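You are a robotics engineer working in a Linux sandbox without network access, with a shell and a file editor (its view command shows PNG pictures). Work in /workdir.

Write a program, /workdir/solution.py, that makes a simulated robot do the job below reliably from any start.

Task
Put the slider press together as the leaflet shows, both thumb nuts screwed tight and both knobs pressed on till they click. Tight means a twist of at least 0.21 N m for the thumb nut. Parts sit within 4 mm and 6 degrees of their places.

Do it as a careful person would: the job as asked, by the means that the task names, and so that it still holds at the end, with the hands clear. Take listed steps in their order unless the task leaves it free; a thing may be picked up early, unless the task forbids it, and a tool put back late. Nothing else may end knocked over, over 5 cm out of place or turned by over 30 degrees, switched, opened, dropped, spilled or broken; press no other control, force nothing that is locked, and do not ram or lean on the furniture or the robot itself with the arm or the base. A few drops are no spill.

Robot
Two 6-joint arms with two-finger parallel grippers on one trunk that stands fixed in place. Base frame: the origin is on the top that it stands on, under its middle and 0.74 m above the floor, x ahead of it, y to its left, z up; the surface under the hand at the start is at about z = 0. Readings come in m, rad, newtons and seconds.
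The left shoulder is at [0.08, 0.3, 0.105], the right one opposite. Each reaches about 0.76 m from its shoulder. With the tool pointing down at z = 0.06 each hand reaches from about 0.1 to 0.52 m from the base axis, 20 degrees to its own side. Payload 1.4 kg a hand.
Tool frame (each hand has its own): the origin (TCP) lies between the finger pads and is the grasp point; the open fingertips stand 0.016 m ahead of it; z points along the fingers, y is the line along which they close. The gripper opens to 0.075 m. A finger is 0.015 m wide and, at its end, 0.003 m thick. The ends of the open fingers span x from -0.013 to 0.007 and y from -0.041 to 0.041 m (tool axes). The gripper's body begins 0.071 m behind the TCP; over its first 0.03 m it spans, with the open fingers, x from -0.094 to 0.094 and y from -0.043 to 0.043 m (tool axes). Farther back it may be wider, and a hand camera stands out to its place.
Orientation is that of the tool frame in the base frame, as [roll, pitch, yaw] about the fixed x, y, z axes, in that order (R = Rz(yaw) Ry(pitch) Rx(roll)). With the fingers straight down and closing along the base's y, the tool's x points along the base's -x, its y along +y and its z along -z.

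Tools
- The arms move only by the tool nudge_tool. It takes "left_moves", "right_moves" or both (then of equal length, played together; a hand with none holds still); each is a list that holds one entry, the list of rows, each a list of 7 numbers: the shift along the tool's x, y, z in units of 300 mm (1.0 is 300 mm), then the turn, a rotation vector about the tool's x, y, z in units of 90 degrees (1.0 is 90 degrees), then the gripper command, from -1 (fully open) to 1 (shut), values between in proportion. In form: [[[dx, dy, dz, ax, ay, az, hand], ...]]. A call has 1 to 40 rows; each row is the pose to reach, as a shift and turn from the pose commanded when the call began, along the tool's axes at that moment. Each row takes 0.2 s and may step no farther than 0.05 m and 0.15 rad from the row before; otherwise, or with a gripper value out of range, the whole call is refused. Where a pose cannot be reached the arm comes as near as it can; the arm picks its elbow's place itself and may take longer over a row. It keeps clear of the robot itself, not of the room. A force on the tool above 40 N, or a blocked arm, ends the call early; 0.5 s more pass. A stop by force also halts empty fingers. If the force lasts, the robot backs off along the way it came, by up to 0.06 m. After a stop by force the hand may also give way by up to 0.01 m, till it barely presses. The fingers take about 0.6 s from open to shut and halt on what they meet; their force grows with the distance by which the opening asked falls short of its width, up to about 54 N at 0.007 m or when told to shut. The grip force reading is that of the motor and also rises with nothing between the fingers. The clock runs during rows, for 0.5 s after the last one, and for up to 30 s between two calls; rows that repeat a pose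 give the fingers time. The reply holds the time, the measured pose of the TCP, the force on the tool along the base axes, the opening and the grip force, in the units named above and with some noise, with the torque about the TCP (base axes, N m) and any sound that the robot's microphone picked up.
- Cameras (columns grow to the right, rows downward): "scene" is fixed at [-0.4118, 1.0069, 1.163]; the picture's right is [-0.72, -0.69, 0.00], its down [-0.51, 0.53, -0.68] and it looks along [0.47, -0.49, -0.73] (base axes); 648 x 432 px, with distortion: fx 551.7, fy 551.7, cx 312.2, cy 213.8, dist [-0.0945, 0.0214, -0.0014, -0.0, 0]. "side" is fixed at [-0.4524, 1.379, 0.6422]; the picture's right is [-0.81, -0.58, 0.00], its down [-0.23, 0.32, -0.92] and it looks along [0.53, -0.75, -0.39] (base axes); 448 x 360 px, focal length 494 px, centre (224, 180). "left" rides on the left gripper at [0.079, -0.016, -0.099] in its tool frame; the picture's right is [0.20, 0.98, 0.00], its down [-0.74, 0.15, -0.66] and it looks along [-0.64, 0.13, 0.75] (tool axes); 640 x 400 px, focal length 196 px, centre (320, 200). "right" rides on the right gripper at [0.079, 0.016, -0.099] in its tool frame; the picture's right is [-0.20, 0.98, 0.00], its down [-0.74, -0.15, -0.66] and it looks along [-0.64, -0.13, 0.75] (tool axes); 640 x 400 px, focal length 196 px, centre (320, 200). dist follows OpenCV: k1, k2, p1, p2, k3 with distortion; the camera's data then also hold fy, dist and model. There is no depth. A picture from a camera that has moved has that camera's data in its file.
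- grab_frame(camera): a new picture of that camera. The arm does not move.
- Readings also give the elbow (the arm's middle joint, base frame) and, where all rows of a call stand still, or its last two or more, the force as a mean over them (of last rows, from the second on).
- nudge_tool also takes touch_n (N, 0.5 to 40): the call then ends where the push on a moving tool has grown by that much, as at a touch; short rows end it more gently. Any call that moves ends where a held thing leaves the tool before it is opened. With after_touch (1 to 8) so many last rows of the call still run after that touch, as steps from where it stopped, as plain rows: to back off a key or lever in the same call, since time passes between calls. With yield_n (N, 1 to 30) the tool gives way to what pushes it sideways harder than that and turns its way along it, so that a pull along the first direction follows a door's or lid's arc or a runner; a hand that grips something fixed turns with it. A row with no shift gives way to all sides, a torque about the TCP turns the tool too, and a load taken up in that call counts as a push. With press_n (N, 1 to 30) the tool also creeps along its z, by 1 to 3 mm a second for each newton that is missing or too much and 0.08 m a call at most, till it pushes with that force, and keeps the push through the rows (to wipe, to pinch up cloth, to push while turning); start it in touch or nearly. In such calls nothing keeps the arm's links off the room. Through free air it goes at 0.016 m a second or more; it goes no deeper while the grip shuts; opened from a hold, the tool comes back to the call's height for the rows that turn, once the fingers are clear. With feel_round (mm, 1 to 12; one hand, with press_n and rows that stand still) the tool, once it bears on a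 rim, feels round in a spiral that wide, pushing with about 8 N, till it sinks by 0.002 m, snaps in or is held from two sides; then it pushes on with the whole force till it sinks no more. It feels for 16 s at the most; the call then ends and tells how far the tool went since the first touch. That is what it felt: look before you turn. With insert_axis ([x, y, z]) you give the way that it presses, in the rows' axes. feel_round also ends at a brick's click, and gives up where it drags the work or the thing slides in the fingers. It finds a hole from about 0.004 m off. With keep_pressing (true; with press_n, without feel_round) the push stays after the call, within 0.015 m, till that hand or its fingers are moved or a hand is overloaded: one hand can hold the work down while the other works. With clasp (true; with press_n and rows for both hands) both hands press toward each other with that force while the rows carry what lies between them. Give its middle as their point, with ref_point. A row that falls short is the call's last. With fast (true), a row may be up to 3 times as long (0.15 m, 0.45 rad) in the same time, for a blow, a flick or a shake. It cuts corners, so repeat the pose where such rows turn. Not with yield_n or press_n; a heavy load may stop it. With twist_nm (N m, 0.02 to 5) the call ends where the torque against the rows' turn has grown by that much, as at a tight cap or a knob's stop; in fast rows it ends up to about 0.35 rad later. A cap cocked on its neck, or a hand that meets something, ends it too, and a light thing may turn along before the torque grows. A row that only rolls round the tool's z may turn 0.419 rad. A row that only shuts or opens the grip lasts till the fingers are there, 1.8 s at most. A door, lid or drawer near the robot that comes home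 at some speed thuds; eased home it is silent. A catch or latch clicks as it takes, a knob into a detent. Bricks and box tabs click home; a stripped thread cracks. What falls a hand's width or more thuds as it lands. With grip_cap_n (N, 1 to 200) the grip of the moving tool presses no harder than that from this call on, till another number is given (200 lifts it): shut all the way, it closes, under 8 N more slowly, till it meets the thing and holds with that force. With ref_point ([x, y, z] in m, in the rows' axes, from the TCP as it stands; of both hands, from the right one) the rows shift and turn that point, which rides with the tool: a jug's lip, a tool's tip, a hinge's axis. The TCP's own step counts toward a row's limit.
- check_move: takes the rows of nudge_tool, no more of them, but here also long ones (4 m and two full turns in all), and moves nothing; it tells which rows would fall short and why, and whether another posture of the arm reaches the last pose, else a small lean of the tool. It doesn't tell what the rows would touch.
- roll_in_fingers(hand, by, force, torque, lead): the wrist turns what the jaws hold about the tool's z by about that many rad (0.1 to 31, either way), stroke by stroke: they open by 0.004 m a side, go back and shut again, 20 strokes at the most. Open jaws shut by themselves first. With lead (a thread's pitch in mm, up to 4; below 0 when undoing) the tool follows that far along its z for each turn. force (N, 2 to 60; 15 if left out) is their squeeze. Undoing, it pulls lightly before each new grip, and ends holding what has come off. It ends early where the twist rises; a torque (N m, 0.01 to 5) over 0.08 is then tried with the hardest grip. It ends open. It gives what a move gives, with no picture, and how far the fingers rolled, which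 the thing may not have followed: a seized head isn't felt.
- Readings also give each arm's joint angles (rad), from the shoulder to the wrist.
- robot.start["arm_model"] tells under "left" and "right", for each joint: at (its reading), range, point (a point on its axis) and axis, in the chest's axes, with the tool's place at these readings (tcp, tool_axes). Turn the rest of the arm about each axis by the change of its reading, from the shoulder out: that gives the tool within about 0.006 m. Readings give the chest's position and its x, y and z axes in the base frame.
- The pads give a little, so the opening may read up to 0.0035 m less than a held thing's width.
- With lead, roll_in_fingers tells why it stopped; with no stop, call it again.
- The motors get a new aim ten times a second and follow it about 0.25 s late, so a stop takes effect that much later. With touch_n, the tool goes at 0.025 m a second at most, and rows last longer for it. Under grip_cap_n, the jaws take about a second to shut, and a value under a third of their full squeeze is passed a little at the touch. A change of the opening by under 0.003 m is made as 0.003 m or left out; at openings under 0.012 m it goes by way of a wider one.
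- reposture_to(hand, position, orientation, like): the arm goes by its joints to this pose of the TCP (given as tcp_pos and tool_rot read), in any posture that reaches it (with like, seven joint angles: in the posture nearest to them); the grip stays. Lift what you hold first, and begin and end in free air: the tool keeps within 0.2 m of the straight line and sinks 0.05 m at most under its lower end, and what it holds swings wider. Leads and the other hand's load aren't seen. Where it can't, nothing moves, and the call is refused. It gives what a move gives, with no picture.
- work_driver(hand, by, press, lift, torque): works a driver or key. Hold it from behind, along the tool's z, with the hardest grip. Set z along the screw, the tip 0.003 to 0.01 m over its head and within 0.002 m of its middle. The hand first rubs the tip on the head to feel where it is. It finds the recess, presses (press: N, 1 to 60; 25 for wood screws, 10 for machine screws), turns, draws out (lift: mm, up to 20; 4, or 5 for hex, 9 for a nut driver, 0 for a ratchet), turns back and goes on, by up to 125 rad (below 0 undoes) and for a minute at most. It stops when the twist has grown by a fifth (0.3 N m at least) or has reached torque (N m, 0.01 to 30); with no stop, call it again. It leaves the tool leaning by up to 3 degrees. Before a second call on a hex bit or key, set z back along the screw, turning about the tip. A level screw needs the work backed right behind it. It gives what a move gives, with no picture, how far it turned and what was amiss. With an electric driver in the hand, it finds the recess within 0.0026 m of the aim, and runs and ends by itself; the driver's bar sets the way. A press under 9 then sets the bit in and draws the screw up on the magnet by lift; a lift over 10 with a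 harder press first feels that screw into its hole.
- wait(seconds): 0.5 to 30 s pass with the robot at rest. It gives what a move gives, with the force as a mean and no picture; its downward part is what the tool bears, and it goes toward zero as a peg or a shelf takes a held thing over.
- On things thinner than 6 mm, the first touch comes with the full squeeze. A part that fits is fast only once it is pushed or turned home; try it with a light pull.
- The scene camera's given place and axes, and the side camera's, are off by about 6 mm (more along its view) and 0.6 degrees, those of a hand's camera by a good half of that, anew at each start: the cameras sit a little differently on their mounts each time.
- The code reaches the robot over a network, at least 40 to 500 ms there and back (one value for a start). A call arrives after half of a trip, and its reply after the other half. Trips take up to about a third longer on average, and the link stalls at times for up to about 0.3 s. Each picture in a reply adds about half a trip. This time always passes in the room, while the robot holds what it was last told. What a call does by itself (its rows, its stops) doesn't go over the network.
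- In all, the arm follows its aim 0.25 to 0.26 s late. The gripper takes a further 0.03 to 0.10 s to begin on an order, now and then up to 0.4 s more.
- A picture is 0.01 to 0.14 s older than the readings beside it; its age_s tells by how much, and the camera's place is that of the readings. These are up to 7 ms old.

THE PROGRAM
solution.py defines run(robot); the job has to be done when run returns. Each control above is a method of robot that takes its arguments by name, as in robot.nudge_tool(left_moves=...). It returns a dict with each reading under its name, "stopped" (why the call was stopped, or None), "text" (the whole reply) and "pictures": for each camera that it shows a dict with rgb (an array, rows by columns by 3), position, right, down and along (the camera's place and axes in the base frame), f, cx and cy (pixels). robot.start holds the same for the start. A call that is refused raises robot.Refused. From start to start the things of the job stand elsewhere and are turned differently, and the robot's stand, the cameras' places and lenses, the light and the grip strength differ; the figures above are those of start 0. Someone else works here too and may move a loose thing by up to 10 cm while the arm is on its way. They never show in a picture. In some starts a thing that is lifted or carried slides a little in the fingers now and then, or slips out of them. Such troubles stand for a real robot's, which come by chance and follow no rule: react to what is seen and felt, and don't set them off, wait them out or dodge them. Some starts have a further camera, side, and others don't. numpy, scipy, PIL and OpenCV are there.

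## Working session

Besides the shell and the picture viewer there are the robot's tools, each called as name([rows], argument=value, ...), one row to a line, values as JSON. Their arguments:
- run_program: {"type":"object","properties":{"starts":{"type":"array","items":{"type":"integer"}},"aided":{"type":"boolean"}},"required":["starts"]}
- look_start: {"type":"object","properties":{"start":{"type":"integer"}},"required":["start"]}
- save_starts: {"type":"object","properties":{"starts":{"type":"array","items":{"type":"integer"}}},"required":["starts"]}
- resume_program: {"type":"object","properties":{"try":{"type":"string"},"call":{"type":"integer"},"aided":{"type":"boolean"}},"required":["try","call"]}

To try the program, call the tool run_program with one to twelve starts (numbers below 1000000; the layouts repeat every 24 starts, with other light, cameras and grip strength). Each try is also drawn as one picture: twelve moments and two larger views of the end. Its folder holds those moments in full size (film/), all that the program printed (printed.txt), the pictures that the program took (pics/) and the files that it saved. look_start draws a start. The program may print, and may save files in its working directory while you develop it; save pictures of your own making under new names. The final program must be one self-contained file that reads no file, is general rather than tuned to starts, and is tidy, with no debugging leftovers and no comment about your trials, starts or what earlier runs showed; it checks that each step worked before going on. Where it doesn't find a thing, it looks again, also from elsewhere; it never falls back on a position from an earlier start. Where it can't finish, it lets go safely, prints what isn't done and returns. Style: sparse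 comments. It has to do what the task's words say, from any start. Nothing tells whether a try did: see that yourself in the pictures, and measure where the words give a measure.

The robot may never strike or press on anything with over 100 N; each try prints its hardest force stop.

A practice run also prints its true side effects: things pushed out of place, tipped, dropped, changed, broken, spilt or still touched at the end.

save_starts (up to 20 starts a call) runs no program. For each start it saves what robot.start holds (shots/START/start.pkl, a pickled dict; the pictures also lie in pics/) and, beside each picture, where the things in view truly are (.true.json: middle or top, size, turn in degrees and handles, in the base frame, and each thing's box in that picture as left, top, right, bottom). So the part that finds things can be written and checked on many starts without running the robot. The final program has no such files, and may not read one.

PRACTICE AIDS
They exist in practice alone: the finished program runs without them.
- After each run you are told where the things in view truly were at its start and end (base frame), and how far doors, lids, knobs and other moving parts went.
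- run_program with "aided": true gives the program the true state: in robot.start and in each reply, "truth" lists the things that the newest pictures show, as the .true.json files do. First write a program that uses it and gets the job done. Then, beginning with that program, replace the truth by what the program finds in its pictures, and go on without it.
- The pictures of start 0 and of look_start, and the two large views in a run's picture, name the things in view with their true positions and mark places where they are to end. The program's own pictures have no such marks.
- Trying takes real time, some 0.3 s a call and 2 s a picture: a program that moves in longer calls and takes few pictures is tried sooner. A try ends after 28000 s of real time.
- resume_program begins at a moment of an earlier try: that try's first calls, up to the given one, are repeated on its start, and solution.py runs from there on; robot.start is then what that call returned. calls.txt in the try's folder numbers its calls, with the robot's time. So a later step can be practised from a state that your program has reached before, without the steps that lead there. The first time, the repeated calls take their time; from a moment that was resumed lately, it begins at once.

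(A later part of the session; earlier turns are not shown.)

```bash
cd /workdir; wc -l src/*.py dev/*.py; cat dev/build.py
```

```text
   163 src/a_geom.py
   138 src/b_arm.py
   141 src/c_vision.py
   159 src/d_calib.py
   173 src/e_parts.py
   177 src/f_world.py
   132 src/g_motion.py
    50 src/h_fit.py
   247 src/i_find.py
   221 src/j_plan.py
   129 src/m_look.py
   336 src/n_job.py
    32 dev/armfit.py
    48 dev/ba.py
     4 dev/build.py
    71 dev/core0.py
    19 dev/crops.py
    79 dev/dbg.py
    20 dev/e1.py
    11 dev/e10.py
    32 dev/e11.py
    40 dev/e12.py
     5 dev/e13.py
    31 dev/e2.py
    38 dev/e3.py
    40 dev/e4.py
    16 dev/e5.py
    45 dev/e6.py
    36 dev/e6a.py
     9 dev/e7.py
    32 dev/e8.py
    32 dev/e9.py
    78 dev/lib.py
    12 dev/mont.py
    11 dev/t1.py
     4 dev/t2.py
     9 dev/t_br.py
    37 dev/t_cal.py
    21 dev/t_carve.py
    15 dev/t_case.py
    16 dev/t_cov.py
    21 dev/t_dims.py
     9 dev/t_f0.py
    26 dev/t_f1.py
    49 dev/t_f2.py
    19 dev/t_feat.py
    24 dev/t_find.py
    45 dev/t_geo.py
    17 dev/t_kin.py
    27 dev/t_leaf.py
    18 dev/t_mos.py
    30 dev/t_plan.py
    56 dev/t_prof.py
    48 dev/v0.py
  3298 total
import glob,sys
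src=''.join(open(f).read() for f in sorted(glob.glob('/workdir/src/[a-y]_*.py')))
for f in sys.argv[1:]: src+='\n\n'+open(f).read()
open('/workdir/solution.py','w').write(src); compile(src,'s','exec'); print(len(src.splitlines()),'lines')
```

```bash
cd /workdir; cat src/a_*.py src/b_*.py src/c_*.py
```

```text
"""Assembles the slider press: discs, rings, plungers, bridge, thumb nuts, bushes, knobs.

Units are m and rad. The hand cameras first survey the table and calibrate both arms against
the press base and the boards; every part is then found, gripped, measured in the fingers,
fitted and checked by camera.
"""
import copy
import itertools

import cv2
import numpy as np
from scipy.optimize import linear_sum_assignment
from scipy.sparse.csgraph import dijkstra

UP = np.array([0., 0., 1.])
deg = np.radians
norm = np.linalg.norm


# ---------------------------------------------------------------- geometry

def unit(v):
    return v / (norm(v, axis=-1, keepdims=True) + 1e-12)


def rot(v):
    return cv2.Rodrigues(np.asarray(v, float))[0]


def rotvec(R):
    w = np.array([R[2, 1] - R[1, 2], R[0, 2] - R[2, 0], R[1, 0] - R[0, 1]]) / 2
    s, c = norm(w), (np.trace(R) - 1) / 2
    if s < 1e-6:
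        return w if c > 0 else cv2.Rodrigues(np.ascontiguousarray(R))[0].ravel()
    return w * np.arctan2(s, c) / s


def about(axis, angle):
    """Rotation matrices about a coordinate axis, for any array of angles."""
    angle = np.asarray(angle, float)
    R = np.zeros(angle.shape + (3, 3))
    a, b = (axis + 1) % 3, (axis + 2) % 3
    R[..., axis, axis] = 1
    R[..., a, a] = R[..., b, b] = np.cos(angle)
    R[..., b, a] = np.sin(angle)
    R[..., a, b] = -np.sin(angle)
    return R


def pose(R=np.eye(3), p=(0, 0, 0)):
    R, p = np.asarray(R), np.asarray(p)
    T = np.zeros(np.broadcast_shapes(R.shape[:-2], p.shape[:-1]) + (4, 4))
    T[..., :3, :3], T[..., :3, 3], T[..., 3, 3] = R, p, 1
    return T


def inv(T):
    R = np.swapaxes(T[..., :3, :3], -1, -2)
    return pose(R, -(R @ T[..., :3, 3:])[..., 0])


def apply(T, X):
    return np.asarray(X) @ np.swapaxes(T[..., :3, :3], -1, -2) + (T[..., None, :3, 3] if T.ndim > 2 else T[:3, 3])


def shifted(T, d):
    return pose(T[..., :3, :3], T[..., :3, 3] + d)


def moved(T, x):
    """T shifted by x[:3] and turned about its own origin by x[3:], both along the base axes."""
    return pose(rot(x[3:6]) @ T[:3, :3], T[:3, 3] + x[:3])


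def motion(A, B):
    """The x for which moved(A, x) is B."""
    return np.r_[B[:3, 3] - A[:3, 3], rotvec(B[:3, :3] @ A[:3, :3].T)]


def turn_onto(a, b):
    w = np.cross(a, b)
    if norm(w) < 1e-9:
        return np.eye(3) if a @ b > 0 else rot(np.pi * unit(np.cross(a, [1, .1, .2])))
    return rot(unit(w) * np.arctan2(norm(w), a @ b))


def angle_between(a, b):
    return np.arctan2(norm(np.cross(a, b), axis=-1), np.sum(a * b, axis=-1))


def wrap(a):
    return (a + np.pi) % (2 * np.pi) - np.pi


DOWN = np.diag([-1., 1., -1.])


def tool(yaw, pitch=0., roll=0.):
    """Tool orientation: fingers down, then leaning towards yaw by pitch, then rolled."""
    return about(2, yaw) @ about(1, -np.asarray(pitch)) @ DOWN @ about(2, roll)


# ---------------------------------------------------------------- kinematics
# Joints here: swing, shoulder, elbow, wrist pitch, wrist lean, roll; the same for both arms.

SHOULDER = np.array([.02, 0, .105])
UPPER_ARM, FOREARM, FOREARM_BEND, WRIST = .264, .252, .2405, .074
HAND = np.array([.044, 0, .1664])


def chain(j):
    """Tool pose, joint points and joint axes in the frame of the arm's foot."""
    j = np.asarray(j)
    swing = about(2, j[..., 0])
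    out, side = swing[..., 0], swing[..., 1]

    def link(length, angle):
        return length * (np.sin(angle)[..., None] * out + np.cos(angle)[..., None] * UP)

    pitch = j[..., 1] + j[..., 2] + j[..., 3]
    shoulder = swing @ SHOULDER
    elbow = shoulder + link(UPPER_ARM, j[..., 1])
    wrist = elbow + link(FOREARM, j[..., 1] + j[..., 2] - FOREARM_BEND)
    hub = wrist + link(WRIST, pitch)
    pitched = swing @ about(1, pitch - np.pi)
    leaned = pitched @ about(0, j[..., 4])
    R = leaned @ about(2, j[..., 5]) @ DOWN
    points = np.stack([0 * out, shoulder, elbow, wrist, hub, hub], -2)
    axes = np.stack([swing[..., 2], side, side, side, pitched[..., 0], leaned[..., 2]], -2)
    return pose(R, hub + R @ HAND), points, axes


def joints_for(T):
    """Joint angles for tool poses in the frame of the arm's foot; nan where out of reach."""
    R = T[..., :3, :3]
    hub = T[..., :3, 3] - R @ HAND
    swing = np.arctan2(hub[..., 1], hub[..., 0])
    M = about(2, -swing) @ R @ DOWN
    tip = np.arctan2(M[..., 0, 2], M[..., 2, 2])
    lean = -np.arcsin(np.clip(M[..., 1, 2], -1, 1))
    roll = np.arctan2(M[..., 1, 0], M[..., 1, 1])
    pitch = tip + np.pi
    r = np.hypot(hub[..., 0], hub[..., 1]) - SHOULDER[0] - WRIST * np.sin(pitch)
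    z = hub[..., 2] - SHOULDER[2] - WRIST * np.cos(pitch)
    c = (r * r + z * z - UPPER_ARM ** 2 - FOREARM ** 2) / (2 * UPPER_ARM * FOREARM)
    bend = np.where(np.abs(c) < 1, np.arccos(np.clip(c, -1, 1)), np.nan)
    shoulder = np.arctan2(r, z) - np.arctan2(FOREARM * np.sin(bend), UPPER_ARM + FOREARM * np.cos(bend))
    elbow = bend + FOREARM_BEND
    return np.stack([swing, shoulder, elbow, pitch - shoulder - elbow, lean, roll], -1)


def jacobian(points, axes, p):
    return np.concatenate([np.cross(axes, p[..., None, :] - points), axes], -1).swapaxes(-1, -2)


def gravity_torque(j):
    T, P, A = chain(j)
    hand = T[..., :3, 3] + T[..., :3, :3] @ [-.035, 0, -.08]
    middles = [(P[..., k, :] + P[..., k + 1, :]) / 2 for k in (1, 2, 3, 4)] + [hand]
    torque = np.zeros(np.shape(j))
    for k, (mass, c) in enumerate(zip((1.4, 1., .45, .4, .8), middles), 2):
        torque[..., :k] += np.sum(A * np.cross(c[..., None, :] - P, -9.81 * mass * UP), -1)[..., :k]
    return torque


# ---------------------------------------------------------------- arms

class Trouble(Exception):
    """A step did not work."""


class Astray(Trouble):
    """The bench is not as it was thought to be."""


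class Lost(Trouble):
    """A part is no longer where it was thought to be."""

    def __init__(self, part, why):
        super().__init__(f'a {part.shape.name} {why}')
        self.part = part


# What separates the true arm from its readings: foot pose, joint zeros, sag per N m,
# play (swing, lean, roll) and the camera's seat, each with its expected spread.
FOOT, ZERO, SAG, PLAY, SEAT = slice(0, 6), slice(6, 12), slice(12, 16), slice(16, 19), slice(19, 25)
SPREAD = np.r_[[.008] * 3, [.02] * 3, [.03] * 6, .002, .004, .01, .02, [.002, .003, .004], [.0004] * 3, [.008] * 3]

# A finger in slices: z, far edge (x) and thickness; its near edge is at FINGER_FRONT.
FINGER = np.array([[.016, -.004, .0025], [-.009, -.025, .0068], [-.04, -.055, .0188], [-.053, -.094, .025],
                   [-.072, -.094, .025]])
FINGER_FRONT, OPEN = .007, .075


def on_finger(X, side, width):
    return X * [1, side, 1] + [0, side * width / 2, 0]


def cover_finger():
    balls, z = [], .0147
    while z > -.068:
        back, r = (np.interp(-z, -FINGER[:, 0], c) for c in (FINGER[:, 1], FINGER[:, 2] / 2))
        count = 2 + int((FINGER_FRONT - back - 2 * r) / max(.007, 1.8 * r))
        balls += [(x, r, z, r) for x in np.linspace(back + r, FINGER_FRONT - r, count)]
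        z -= max(.006, 1.5 * r)
    return np.array(balls + [(x, y, z, .006) for x in (-.092, .005) for y, z in ((.002, -.055), (.023, -.055), (.023, -.07))])


FINGER_BALLS = cover_finger()
PALM_BALLS = np.array([(x, y, -.076, .017) for x in (-.082, -.056, -.03, -.004) for y in (-.03, 0, .03)]
                      + [(-.082, y, -.097, .017) for y in (-.03, 0, .03)]
                      + [(x, y, z, .007) for x, z in ((-.091, -.073), (-.091, -.104), (.005, -.085)) for y in (-.04, .04)]
                      + [(-.044, 0, -.12, .036), (-.044, 0, -.166, .042)]
                      + [(.085, -.016, -.108, .023), (.05, -.01, -.122, .018), (.015, 0, -.122, .018)])


class Kinematics:
    def __init__(self, start, name):
        self.name, self.side = name, 1 if name == 'left' else -1
        model = start['arm_model'][name]
        self.foot = pose(p=[model['point'][0][0], model['point'][0][1], 0])
        ends = np.array([self.own_joints(q) for q in np.array(model['range']).T])
        self.low, self.high = ends.min(0), ends.max(0)
        self.error = np.zeros(len(SPREAD))
        self.swung = 0.
        self.j = None
        self.read(start)
        picture = start['pictures'][name]
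        U, _, V = np.linalg.svd(np.array([picture['right'], picture['down'], picture['along']]).T)
        self.camera_seat = inv(self.reading) @ pose(U @ V, picture['position'])

    def own_joints(self, q):
        return np.array([-self.side * q[0], q[1], q[3], q[4], self.side * (q[5] - np.pi / 2), self.side * q[6]])

    def read(self, reply):
        roll, pitch, yaw = reply[self.name + '_tool_rot']
        self.reading = pose(about(2, yaw) @ about(1, pitch) @ about(0, roll), reply[self.name + '_tcp_pos'])
        j = self.own_joints(reply[self.name + '_joint angles'])
        T, points, axes = chain(j)
        weight = np.array([5., 5, 5, 1, 1, 1])
        J = jacobian(points, axes, T[:3, 3]) * weight[:, None]
        j = j + np.linalg.solve(J.T @ J + np.eye(6), J.T @ (weight * motion(self.foot @ T, self.reading)))
        if self.j is not None:
            self.swung = np.clip(self.swung + (j[0] - self.j[0]) / .004, -1, 1)
        self.j = j
        self.width = reply[self.name + '_grip_width']

    @staticmethod
    def slack(j, swung=0.):
        """How each joint answers to its zero, sag and play."""
        torque = gravity_torque(j)
        M = np.zeros(np.shape(j) + (13,))
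        M[..., range(6), range(6)] = 1
        M[..., range(1, 5), range(6, 10)] = torque[..., 1:5] - [5, 6, 1, 0]
        M[..., 0, 10] = swung
        M[..., [4, 5], [11, 12]] = np.tanh(torque[..., 4:] / .04)
        return M

    def true_foot(self):
        return moved(self.foot, self.error[FOOT])

    def true_joints(self, j, swung=0.):
        return j + self.slack(j, swung) @ self.error[6:19]

    def tool_pose(self, j, swung=0.):
        return self.true_foot() @ chain(self.true_joints(j, swung))[0]

    def joints(self, T):
        """The readings at which the tool truly stands at T; nan where it cannot."""
        true = joints_for(inv(self.true_foot()) @ T)
        j = true - self.error[ZERO]
        for _ in range(2):
            j = j + true - self.true_joints(j)
        return j

    def spare(self, j):
        """Distance from the nearest joint limit or from the stretched elbow."""
        low = np.maximum(self.low, [-9, -9, FOREARM_BEND + .25, -9, -9, -9])
        return np.nan_to_num(np.minimum(j - low, self.high - j).min(-1), nan=-1.)

    def camera_in_tool(self):
        return moved(np.eye(4), self.error[SEAT]) @ self.camera_seat

    def camera_pose(self, j, swung):
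        """The camera's true pose, and its derivative by the arm's errors."""
        slack, foot = self.slack(j, swung), self.true_foot()
        T, points, axes = chain(j + slack @ self.error[6:19])
        T = foot @ T
        C = T @ self.camera_in_tool()
        J = np.zeros((6, len(SPREAD)))
        J[:, FOOT] = np.eye(6)
        J[:3, 3:6] = np.cross(np.eye(3), C[:3, 3] - foot[:3, 3]).T
        J[:, 6:19] = jacobian(apply(foot, points), axes @ foot[:3, :3].T, C[:3, 3]) @ slack
        J[:, SEAT] = np.kron(np.eye(2), T[:3, :3])
        J[:3, 22:] = np.cross(T[:3, :3].T, C[:3, 3] - T[:3, 3]).T
        return C, J

    def hand_balls(self, width):
        """Balls (x, y, z, radius) that cover the hand, in the tool frame."""
        fingers = [np.c_[on_finger(FINGER_BALLS[:, :3], side, width), FINGER_BALLS[:, 3]] for side in (-1, 1)]
        return np.vstack(fingers + [PALM_BALLS * [1, self.side, 1, 1]])


# ---------------------------------------------------------------- pictures

def sample(image, uv):
    uv = uv.astype(np.float32)
    return cv2.remap(image, uv[..., 0], uv[..., 1], cv2.INTER_LINEAR, borderMode=cv2.BORDER_CONSTANT)


def ramp(x, a, b):
    return np.clip((x - a) / (b - a), 0, 1)


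def colour_map(rgb, colour):
    r, g, b = np.moveaxis(rgb, -1, 0)
    if colour == 'red':
        return ramp((r - np.maximum(g, b)) / (r + 20), .2, .45)
    if colour == 'blue':
        return ramp((b - r) / (b + 20), .2, .4)
    if colour == 'yellow':
        return ramp((np.minimum(r, 1.4 * g) - b) / (r + 20), .3, .55) * ramp(g / (r + 1), .4, .55)
    if colour == 'white':
        return ramp(rgb.min(-1), 70, 110) * ramp(rgb.min(-1) / (rgb.max(-1) + 1), .55, .7)
    if colour == 'black':
        return ramp(rgb.max(-1), 125, 85) * ramp(rgb.max(-1) - rgb.min(-1), 45, 25)


class View:
    """A picture from a hand camera, with the camera's pose in the base frame."""

    def __init__(self, arm, picture):
        self.arm, self.j, self.swung, self.width = arm, arm.j.copy(), arm.swung, arm.width
        self.raw = np.asarray(picture['rgb'])
        self.f, self.centre = picture['f'], np.array([picture['cx'], picture['cy']]) - .5
        self.rgb = cv2.GaussianBlur(self.raw.astype(np.float32), (0, 0), .7)
        self.maps = {}
        self.deviation = np.zeros(6)
        self.update()
        self.mask_hand()

    def mask_hand(self):
        own, hand = self.from_tool(), np.zeros(self.raw.shape[:2], np.uint8)
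        slices = [[(x, y, z) for x in (max(back, -.065), FINGER_FRONT) for y in (0, thick)] for z, back, thick in FINGER]
        solids = [on_finger(np.vstack(pair), side, self.width) for pair in zip(slices, slices[1:]) for side in (-1, 1)]
        solids.append(np.array([(x, y, z) for x, z in ((-.094, -.076), (.01, -.058), (.01, -.11)) for y in (-.043, .043)]))
        for X in solids:
            cv2.fillConvexPoly(hand, cv2.convexHull(np.round(own.project(X) * 8).astype(np.int32)), 1, shift=3)
        hand[[0, -1]] = hand[:, [0, -1]] = 1
        self.free = 1 - cv2.dilate(hand, np.ones((3, 3))).astype(np.float32)

    def from_tool(self):
        """The same picture with the camera's pose in the tool frame."""
        own = copy.copy(self)
        own.C = self.arm.camera_in_tool()
        return own

    @property
    def eye(self):
        return self.C[:3, 3]

    def update(self):
        C, self.by_error = self.arm.camera_pose(self.j, self.swung)
        self.C = moved(C, self.deviation)

    def map(self, colour):
        if colour not in self.maps:
            self.maps[colour] = colour_map(self.rgb, colour).astype(np.float32)
        return self.maps[colour]

    def project(self, X):
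        Y = (X - self.eye) @ self.C[:3, :3]
        return np.where(Y[..., 2:] > .02, self.f * Y[..., :2] / np.maximum(Y[..., 2:], .02) + self.centre, -99)

    def sees(self, X):
        return sample(self.free, self.project(X).reshape(1, -1, 2)).reshape(X.shape[:-1]) > .99

    def rays(self, uv):
        return np.concatenate([(uv - self.centre) / self.f, np.ones(uv.shape[:-1] + (1,))], -1) @ self.C[:3, :3].T

    def find_edges(self, X, outward, reach, colour=None, inside=True):
        """Looks across a predicted outline for its edge; gives offsets, strengths and picture normals."""
        uv, n = self.project(X), unit((outward @ self.C[:3, :3])[:, :2])
        s = np.arange(-reach - 3, reach + 3.01, .5)
        grid = uv[:, None] + n[:, None] * s[:, None]
        rgb, free = sample(self.rgb, grid), sample(self.free, grid)
        slope = norm(rgb[:, 7:-5] - rgb[:, 5:-7], axis=2)
        valid = (free[:, :-12] > .99) & (free[:, 12:] > .99)
        seen = valid[:, valid.shape[1] // 2].copy()
        if colour:
            m = sample(self.map(colour), grid)
            m = m if inside else 1 - m
            valid &= np.minimum(m[:, :-12], m[:, 2:-10]) - np.maximum(m[:, 12:], m[:, 10:-2]) > .4
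        valid[:, 1:-1] &= (slope[:, 1:-1] >= slope[:, :-2]) & (slope[:, 1:-1] >= slope[:, 2:])
        valid[:, [0, -1]] = False
        s = s[6:-6]
        best = np.argmax(valid * slope * np.exp(-.5 * (s / reach) ** 2), 1)
        i, k = np.arange(len(X)), np.clip(best, 1, len(s) - 2)
        a, b, c = slope[i, k - 1], slope[i, k], slope[i, k + 1]
        offset = s[k] + .25 * np.clip((a - c) / np.minimum(a - 2 * b + c, -1e-6), -1, 1)
        return uv + n * offset[:, None], n, b * valid[i, best], seen

    def misfit(self, X, uv, n):
        """Distances of projected points from their edges, and the derivative by each point."""
        Y = (X - self.eye) @ self.C[:3, :3]
        z = np.maximum(Y[:, 2:], .02)
        r = np.sum((self.f * Y[:, :2] / z + self.centre - uv) * n, 1)
        return r, self.f / z * np.c_[n, -np.sum(n * Y[:, :2] / z, 1)] @ self.C[:3, :3].T


def by_motion(gradient, X, origin):
    return np.c_[gradient, np.cross(X - origin, gradient)]


# ---------------------------------------------------------------- outlines
# An outline is a set of points on a thing's visible edges, with the direction across each edge.

def across(X, tangent, outward, eye):
    m = unit(np.cross(X - eye, tangent))
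    return m * np.sign(np.sum(m * outward, -1, keepdims=True))


def slab_outline(half, z0, z1, rounding, eye, step):
    corners = np.array([[1, -1], [1, 1], [-1, 1], [-1, -1]]) * (np.array(half) - rounding)
    points, normals = [], []
    for a, b in zip(corners, np.roll(corners, -1, 0)):
        t = np.r_[unit(b - a), 0]
        out = np.cross(t, UP)
        facing = (eye[:2] - a) @ out[:2] > 0
        s = np.linspace(.04, .96, max(2, round(norm(b - a) / step)))[:, None]
        X = np.c_[a + (b - a) * s, np.full(len(s), z0 + rounding if facing else z1 - rounding)]
        m = across(X, t, out + (-UP if facing else UP), eye)
        points.append(X + rounding * m)
        normals.append(m)
    return np.vstack(points), np.vstack(normals)


def circle_outline(centre, radius, eye, n=24):
    a = (np.arange(n) + .5) * 2 * np.pi / n
    out = np.c_[np.cos(a), np.sin(a), 0 * a]
    X = centre + radius * out
    return X, across(X, np.cross(UP, out), out, eye)
```

```bash
cd /workdir; cat src/d_*.py src/e_*.py
```

```text
# ---------------------------------------------------------------- calibration

BASE_HALF, BASE_BOTTOM, BASE_TOP, ROUNDING = (.0648, .1297), .003, .019, .003
PAD_Y, PAD_RADIUS, PAD_TOP = .042, .0258, .025
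BOARD_HALF, BOARD_TOP = .1375, .008
PICTURE_SPREAD = np.r_[[.0005] * 3, [.002] * 3]
# Straight stretches of a finger's outline: both ends (mm), the outward side and the points to use.
FINGER_EDGES = [((6.6, 3.3, 11), (6.5, 5.9, -3), (0, 1, 0), 4), ((6.9, 7.8, -14.1), (6.9, 19.6, -42.1), (0, 1, 0), 8),
                ((-10.4, -.1, 8.1), (-38.7, 1.4, -24.6), (-.3, -1, .3), 10), ((7.3, .3, 13), (7.3, 1.4, 13), (.5, 0, 1), 1)]


def seat_camera(arm, views):
    """Finds from the open fingers' outline where the camera sits on the hand."""
    lines = [(np.array(a) + np.subtract(b, a) * (k + .5) / n, np.subtract(b, a), out)
             for a, b, out, n in FINGER_EDGES for k in range(n)]
    points, tangents, outward = np.array(lines).swapaxes(0, 1)
    for reach in (16, 10, 5, 3, 2, 2):
        rows = []
        for view in views:
            own = view.from_tool()
            own.free = np.ones_like(own.free)
            for side in (-1, 1):
                X = on_finger(points / 1000, side, view.width)
                m = across(X, tangents * [1, side, 1], outward * [1, side, 1], own.eye)
                uv, n, strength, _ = own.find_edges(X, m, reach, 'black')
                r, g = own.misfit(X, uv, n)
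                rows.append((np.c_[g, r] / np.hypot(max(.3, reach / 4), r)[:, None])[strength > 15])
        J = np.vstack(rows + [np.eye(3, 4) / .005])
        arm.camera_seat = shifted(arm.camera_seat, np.linalg.lstsq(J[:, :3], J[:, 3], rcond=None)[0])
    for view in views:
        view.update()
        view.mask_hand()


class Landmark:
    """The press base or a board: x, y, yaw and how far it is from being square."""

    def __init__(self, colour, x, y, yaw):
        self.colour, self.state = colour, np.array([x, y, yaw, 0.])

    @property
    def T(self):
        return pose(about(2, self.state[2]), [*self.state[:2], 0])

    @property
    def half(self):
        return np.array(BASE_HALF) if self.colour == 'red' else BOARD_HALF + self.state[3] * np.array([1, -1])

    def outlines(self, eye):
        if self.colour == 'blue':
            return [(*slab_outline(self.half, 0, BOARD_TOP, ROUNDING, eye, .015), True)]
        pads = [(*circle_outline([0, y, PAD_TOP], PAD_RADIUS, eye), False) for y in (-PAD_Y, PAD_Y)]
        return [(*slab_outline(BASE_HALF, BASE_BOTTOM, BASE_TOP, ROUNDING, eye, .008), True)] + pads

    def match(self, view, reach):
        T, found = self.T, []
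        for X, m, inside in self.outlines(apply(inv(T), view.eye)):
            uv, n, strength, _ = view.find_edges(apply(T, X), m @ T[:3, :3].T, reach, self.colour, inside)
            good = (strength > 8) & (norm(apply(T, X) - view.eye, axis=1) < .7)
            found.append((X[good], uv[good], n[good]))
        return [np.vstack(part) for part in zip(*found)]

    def misfit(self, view, X, uv, n):
        """Edge distances with their derivatives by the camera's pose and by the own state."""
        T = self.T
        W = apply(T, X)
        r, g = view.misfit(W, uv, n)
        own = by_motion(g, W, T[:3, 3])[:, [0, 1, 5]]
        stretch = np.sum(g @ T[:3, :3] * X * [1, -1, 0], 1) / BOARD_HALF * (self.colour == 'blue')
        return r, -by_motion(g, W, view.eye), np.c_[own, stretch]


class TableGrid:
    def __init__(self, step):
        self.step = step
        self.xy = np.stack(np.meshgrid(np.arange(-.1, .8, step), np.arange(-.9, 1., step), indexing='ij'), -1)

    def at(self, z):
        return np.concatenate([self.xy, np.full(self.xy.shape[:2] + (1,), z)], -1)


def vote(views, X, colour):
    """How much the views that see each of a grid of points show that colour there."""
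    total, weight = 0, 0
    for view in views:
        uv = view.project(X)
        w = sample(view.free, uv) * ramp(norm(X - view.eye, axis=-1), .65, .3)
        total, weight = total + w * sample(view.map(colour), uv), weight + w
    return np.float32(total / np.maximum(weight, .3))


def find_rectangles(grid, votes, half, count, border=.03):
    """The likeliest places (x, y, yaw) of a rectangle among the votes."""
    k = np.arange(-int(.22 / grid.step), int(.22 / grid.step) + 1) * grid.step
    offsets = np.stack(np.meshgrid(k, k, indexing='ij'), -1)
    yaws, scores, found = deg(np.arange(-90, 90, 4)), [], []
    for yaw in yaws:
        beyond = (np.abs(offsets @ about(2, yaw)[:2, :2]) - half).max(-1)
        inner, band = beyond < 0, (beyond > 0) & (beyond < border)
        scores.append(cv2.filter2D(votes, -1, np.float32(inner / inner.sum() - .7 * band / band.sum()),
                                   borderType=cv2.BORDER_CONSTANT))
    scores = np.array(scores)
    for _ in range(count):
        a, i, j = np.unravel_index(scores.argmax(), scores.shape)
        if scores[a, i, j] > .25:
            found.append((*grid.xy[i, j], yaws[a]))
        scores[:, norm(grid.xy - grid.xy[i, j], axis=-1) < 1.8 * min(half)] = 0
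    return found


def find_landmarks(views):
    grid = TableGrid(.008)
    kinds = ('red', BASE_HALF, BASE_TOP, 1), ('blue', [BOARD_HALF] * 2, BOARD_TOP, 2)
    return [Landmark(colour, *place) for colour, half, z, count in kinds
            for place in find_rectangles(grid, vote(views, grid.at(z), colour), half, count)]


def calibrate(arms, marks, views, reaches):
    """Fits both arms' errors and the landmarks' places to the edges in all views."""
    n = len(SPREAD)
    size = 2 * n + 4 * len(marks)
    for reach in reaches:
        matches = [[mark.match(view, reach) for mark in marks] for view in views]
        noise = max(.4, reach / 5)
        for _ in range(3):
            H = np.diag(np.r_[SPREAD, SPREAD, [.05, .05, .2, .003] * len(marks)] ** -2.)
            b = -H @ np.r_[arms[0].error, arms[1].error, np.zeros(size - 2 * n)]
            own = []
            for view, found in zip(views, matches):
                rows, first = [], n * arms.index(view.arm)
                for k, (mark, edges) in enumerate(zip(marks, found)):
                    r, by_camera, by_mark = mark.misfit(view, *edges)
                    J = np.zeros((len(r), size + 7))
                    J[:, first:first + n] = by_camera @ view.by_error
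                    J[:, 2 * n + 4 * k:2 * n + 4 * k + 4] = by_mark
                    J[:, size:] = np.c_[by_camera, -r]
                    rows.append(J / (2 * np.hypot(noise, r))[:, None])
                J = np.vstack(rows)
                M = J.T @ J
                M[size:-1, size:-1] += np.diag(PICTURE_SPREAD ** -2.)
                M[size:-1, -1] -= view.deviation / PICTURE_SPREAD ** 2
                S = np.linalg.solve(M[size:-1, size:-1], M[size:-1])
                M = M[:size] - M[:size, size:-1] @ S
                H, b = H + M[:, :size], b + M[:, -1]
                own.append(S)
            x = np.linalg.solve(H, b)
            for k, arm in enumerate(arms):
                arm.error += x[k * n:(k + 1) * n]
            for k, mark in enumerate(marks):
                step = x[2 * n + 4 * k:2 * n + 4 * k + 4]
                mark.state += step
                for found in matches:
                    found[k][0] *= 1 + step[3] * np.array([1, -1, 0]) / BOARD_HALF
            for view, S in zip(views, own):
                view.deviation += S[:, -1] - S[:, :size] @ x
                view.update()
    return matches


# ---------------------------------------------------------------- parts
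# A part's origin is the middle of its underside when it stands as the leaflet shows it.

class Round:
    """A turned part: its section as (radius, height) in mm, up the outside and down the bore."""

    def __init__(self, name, colour, outside, bore=()):
        self.name, self.colour = name, colour
        self.outside = np.array(outside) / 1000
        self.section = np.vstack([self.outside, np.array(bore or [(0, outside[-1][1]), (0, outside[0][1])]) / 1000])
        self.radius, self.height = self.outside.max(0)
        a = np.arange(16) * np.pi / 8
        self.hull = np.vstack([np.c_[r * np.cos(a), r * np.sin(a), z + 0 * a] for p, q in zip(self.outside, self.outside[1:])
                               for r, z in np.linspace(p, q, 2 + int(norm(q - p) / .02))])
        self.hull = np.unique(self.hull, axis=0)
        z = np.linspace(self.outside[0, 1], self.height, 60)
        self.bulk = UP * np.average(z, weights=np.interp(z, *self.outside.T[::-1]) ** 3)
        self.outlines = {}

    def rests(self):
        """The tilts at which it can lie on a flat top."""
        rim = np.vstack([self.outside, self.outside * [-1, 1]])
        rim = rim[cv2.convexHull(np.float32(rim), returnPoints=False).ravel()]
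        return sorted(abs(np.arctan2(q[1] - p[1], q[0] - p[0])) for p, q in zip(rim, np.roll(rim, -1, 0))
                      if p[0] + q[0] >= 0 and norm(q - p) > (.012 if self.height > .1 else .004))

    def distance(self, X):
        r, z = np.hypot(X[..., 0], X[..., 1]), X[..., 2]
        return np.min([corner_distance(r - max(r0, r1), np.abs(z - (z0 + z1) / 2) - (z1 - z0) / 2)
                       for (r0, z0), (r1, z1) in zip(self.outside, self.outside[1:]) if z1 > z0], 0)

    def top(self, X):
        r = np.hypot(X[..., 0], X[..., 1])[..., None]
        over = (r >= self.section[-1, 0]) & (r < self.outside[:, 0])
        return np.where(over, self.outside[:, 1], -np.inf).max(-1)

    def hides(self, X, eye):
        d = eye - X
        dz = np.where(np.abs(d[:, 2]) < 1e-7, 1e-7, d[:, 2])
        (r0, z0), (r1, z1) = self.section.T[..., None], np.roll(self.section, -1, 0).T[..., None]
        ends = np.stack([z0 - X[:, 2] - 1e-7, z1 - X[:, 2] + 1e-7]) / dz
        # Along each ray, within each band of the section: the squared radius less that of the band's cone.
        slope = (r1 - r0) / (ends[1] - ends[0])
        first = r0 - slope * ends[0]
        a, b, c = np.sum(d[:, :2] ** 2, 1), np.sum(X[:, :2] * d[:, :2], 1), np.sum(X[:, :2] ** 2, 1)
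        t0, t1 = np.clip(ends.min(0), 0, 1), np.clip(ends.max(0), 0, 1)
        t = np.stack([t0, t1, np.clip((slope * first - b) / (a - slope ** 2 + 1e-15), t0, t1)])
        beyond = a * t * t + 2 * b * t + c - (first + slope * t) ** 2
        return np.any((t1 > t0) & (beyond.min(0) < 0) & (beyond.max(0) > 0), 0)

    def outline(self, eye):
        key = round(np.log(norm(eye)) / .1), round(np.arctan2(np.hypot(*eye[:2]), eye[2]) / .035)
        if key not in self.outlines:
            away, polar = np.exp(key[0] * .1), key[1] * .035 + 1e-3
            self.outlines[key] = self.trace(away * np.array([np.sin(polar), 0, np.cos(polar)]), max(.002, away / 70))
        R = about(2, np.arctan2(eye[1], eye[0]))
        return [X @ R.T for X in self.outlines[key]]

    def trace(self, eye, step):
        along = unit(np.roll(self.section, -1, 0) - self.section)
        faces = along[:, ::-1] * [1, -1]
        corners = unit(faces + np.roll(faces, 1, 0))
        pieces = []
        for (r, z), (out, up) in zip(self.section, corners):
            if r > 0:
                X, m = circle_outline([0, 0, z], r, eye, int(np.clip(6.3 * r / step, 8, 40)))
                pieces.append((X, m, X * [1, 1, 0] * out / r + up * UP))
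        for p, q, (out, up) in zip(self.outside, self.outside[1:], faces):
            turn = (p[0] * out - up * (eye[2] - p[1])) / (out * np.hypot(*eye[:2]) + 1e-9)
            if abs(turn) < .9 and norm(q - p) > .003:
                r, z = np.linspace(p, q, 3 + int(norm(q - p) / step / 1.5))[1:-1].T[..., None]
                for a in np.arctan2(eye[1], eye[0]) + np.arccos(turn) * np.array([-1, 1]):
                    radial = np.array([np.cos(a), np.sin(a), 0])
                    pieces.append((r * radial + z * UP, *[out * radial + up * UP + 0 * z] * 2))
        X, m, lift = (np.vstack(p) for p in zip(*pieces))
        seen = ~self.hides(X + 1e-4 * lift, eye)
        return X[seen], m[seen]


class Block:
    def __init__(self, name, half, height, colour=None, holes=(), rounding=ROUNDING):
        self.name, self.half, self.height, self.colour, self.holes = name, np.array(half), height, colour, holes
        self.radius, self.rounding, self.bulk = norm(half), rounding, height / 2 * UP
        steps = [np.linspace(-h, h, 2 + int(h / .008)) for h in half]
        self.hull = np.stack(np.meshgrid(*steps, [0, height]), -1).reshape(-1, 3)

    def rests(self):
        return [0.]

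    def distance(self, X):
        flat = corner_distance(np.abs(X[..., 0]) - self.half[0], np.abs(X[..., 1]) - self.half[1])
        for y, r in self.holes:
            flat = np.maximum(flat, r - np.hypot(X[..., 0], X[..., 1] - y))
        return corner_distance(flat, np.abs(X[..., 2] - self.height / 2) - self.height / 2)

    def top(self, X):
        return np.where(np.all(np.abs(X[..., :2]) < self.half - .002, -1), self.height, -np.inf)

    def hides(self, X, eye):
        d = eye - X
        ends = (np.array([[*-self.half, 0], [*self.half, self.height]])[:, None] - X) / np.where(d == 0, 1e-9, d)
        return np.maximum(ends.min(0).max(1), 0) < np.minimum(ends.max(0).min(1), 1)

    def outline(self, eye):
        if eye[2] < self.height / 2:
            X, m = self.outline(eye * [1, 1, -1] + self.height * UP)
            return X * [1, 1, -1] + self.height * UP, m * [1, 1, -1]
        step = max(.002, norm(eye) / 70)
        pieces = [slab_outline(self.half, 0, self.height, self.rounding, eye, 1.5 * step)]
        for y, r in self.holes:
            X, m = circle_outline([0, y, self.height], r, eye, int(np.clip(6.3 * r / step, 10, 24)))
            pieces.append((X, -m))
        return tuple(np.vstack(p) for p in zip(*pieces))


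def corner_distance(a, b):
    return np.hypot(np.maximum(a, 0), np.maximum(b, 0)) + np.minimum(np.maximum(a, b), 0)


POST_Y, POST_SHOULDER, POST_TOP = .106, .103, .129
DISC = Round('disc', 'white', [(25.5, 0), (25.5, 12)])
RING = Round('ring', None, [(30, 0), (30, 42)], [(27.1, 42), (27.1, 0)])
PLUNGER = Round('plunger', 'white', [(25.6, 0), (25.6, 12), (6, 12), (6, 104.3), (4.4, 106)])
NUT = Round('thumb nut', None, [(8, 0), (8, 4.5), (14.6, 4.5), (14.6, 15)], [(4.4, 15), (4.4, 0)])
BUSH = Round('bush', 'yellow', [(9.3, 0), (9.3, 11.2), (13.6, 11.2), (13.6, 22)], [(6.7, 22), (6.7, 0)])
KNOB = Round('knob', 'black', [(11.6, 0), (11.6, 16.5), (16.9, 19), (16.9, 29.6), (14.2, 34)],
             [(0, 34), (0, 14), (6.5, 14), (6.5, 0)])
BRIDGE = Block('bridge', (.018, .124), .012, 'red',
               [(-POST_Y, .0047), (-PAD_Y, .0102), (PAD_Y, .0102), (POST_Y, .0047)], .001)
POST = Round('post', None, [(8, 19), (8, 103), (3.9, 103), (3.9, 127.5), (2.9, 129)])
PAD = Round('pad', None, [(25.7, 19), (25.7, 25), (3, 25), (3, 29)])
KIT = [DISC, DISC, RING, RING, PLUNGER, PLUNGER, BRIDGE, NUT, NUT, BUSH, BUSH, KNOB, KNOB]


class Thing:
    def __init__(self, shape, T):
        self.shape, self.T = shape, T
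        self.size = np.hypot(shape.radius, shape.height / 2)
        self.fitted, self.likeness = False, 1.

    @property
    def axis(self):
        return self.T[:3, 2]

    @property
    def stands(self):
        """Whether it is known well and stands on an end."""
        return self.likeness > .8 and abs(self.axis[2]) > .999

    @property
    def middle(self):
        return apply(self.T, [0, 0, self.shape.height / 2])

    @property
    def centre(self):
        return apply(self.T, self.shape.bulk)

    @property
    def bounds(self):
        X = apply(self.T, self.shape.hull)
        return X.min(0) - .002, X.max(0) + .002

    def distance(self, X):
        return self.shape.distance(apply(inv(self.T), X))

    def may_hide(self, other, eye):
        return capsule_distance(self.middle, eye, other.middle) < self.size + other.size

    def hides(self, X, eye):
        back = inv(self.T)
        return self.shape.hides(apply(back, X + .0008 * unit(eye - X)), apply(back, eye))
```

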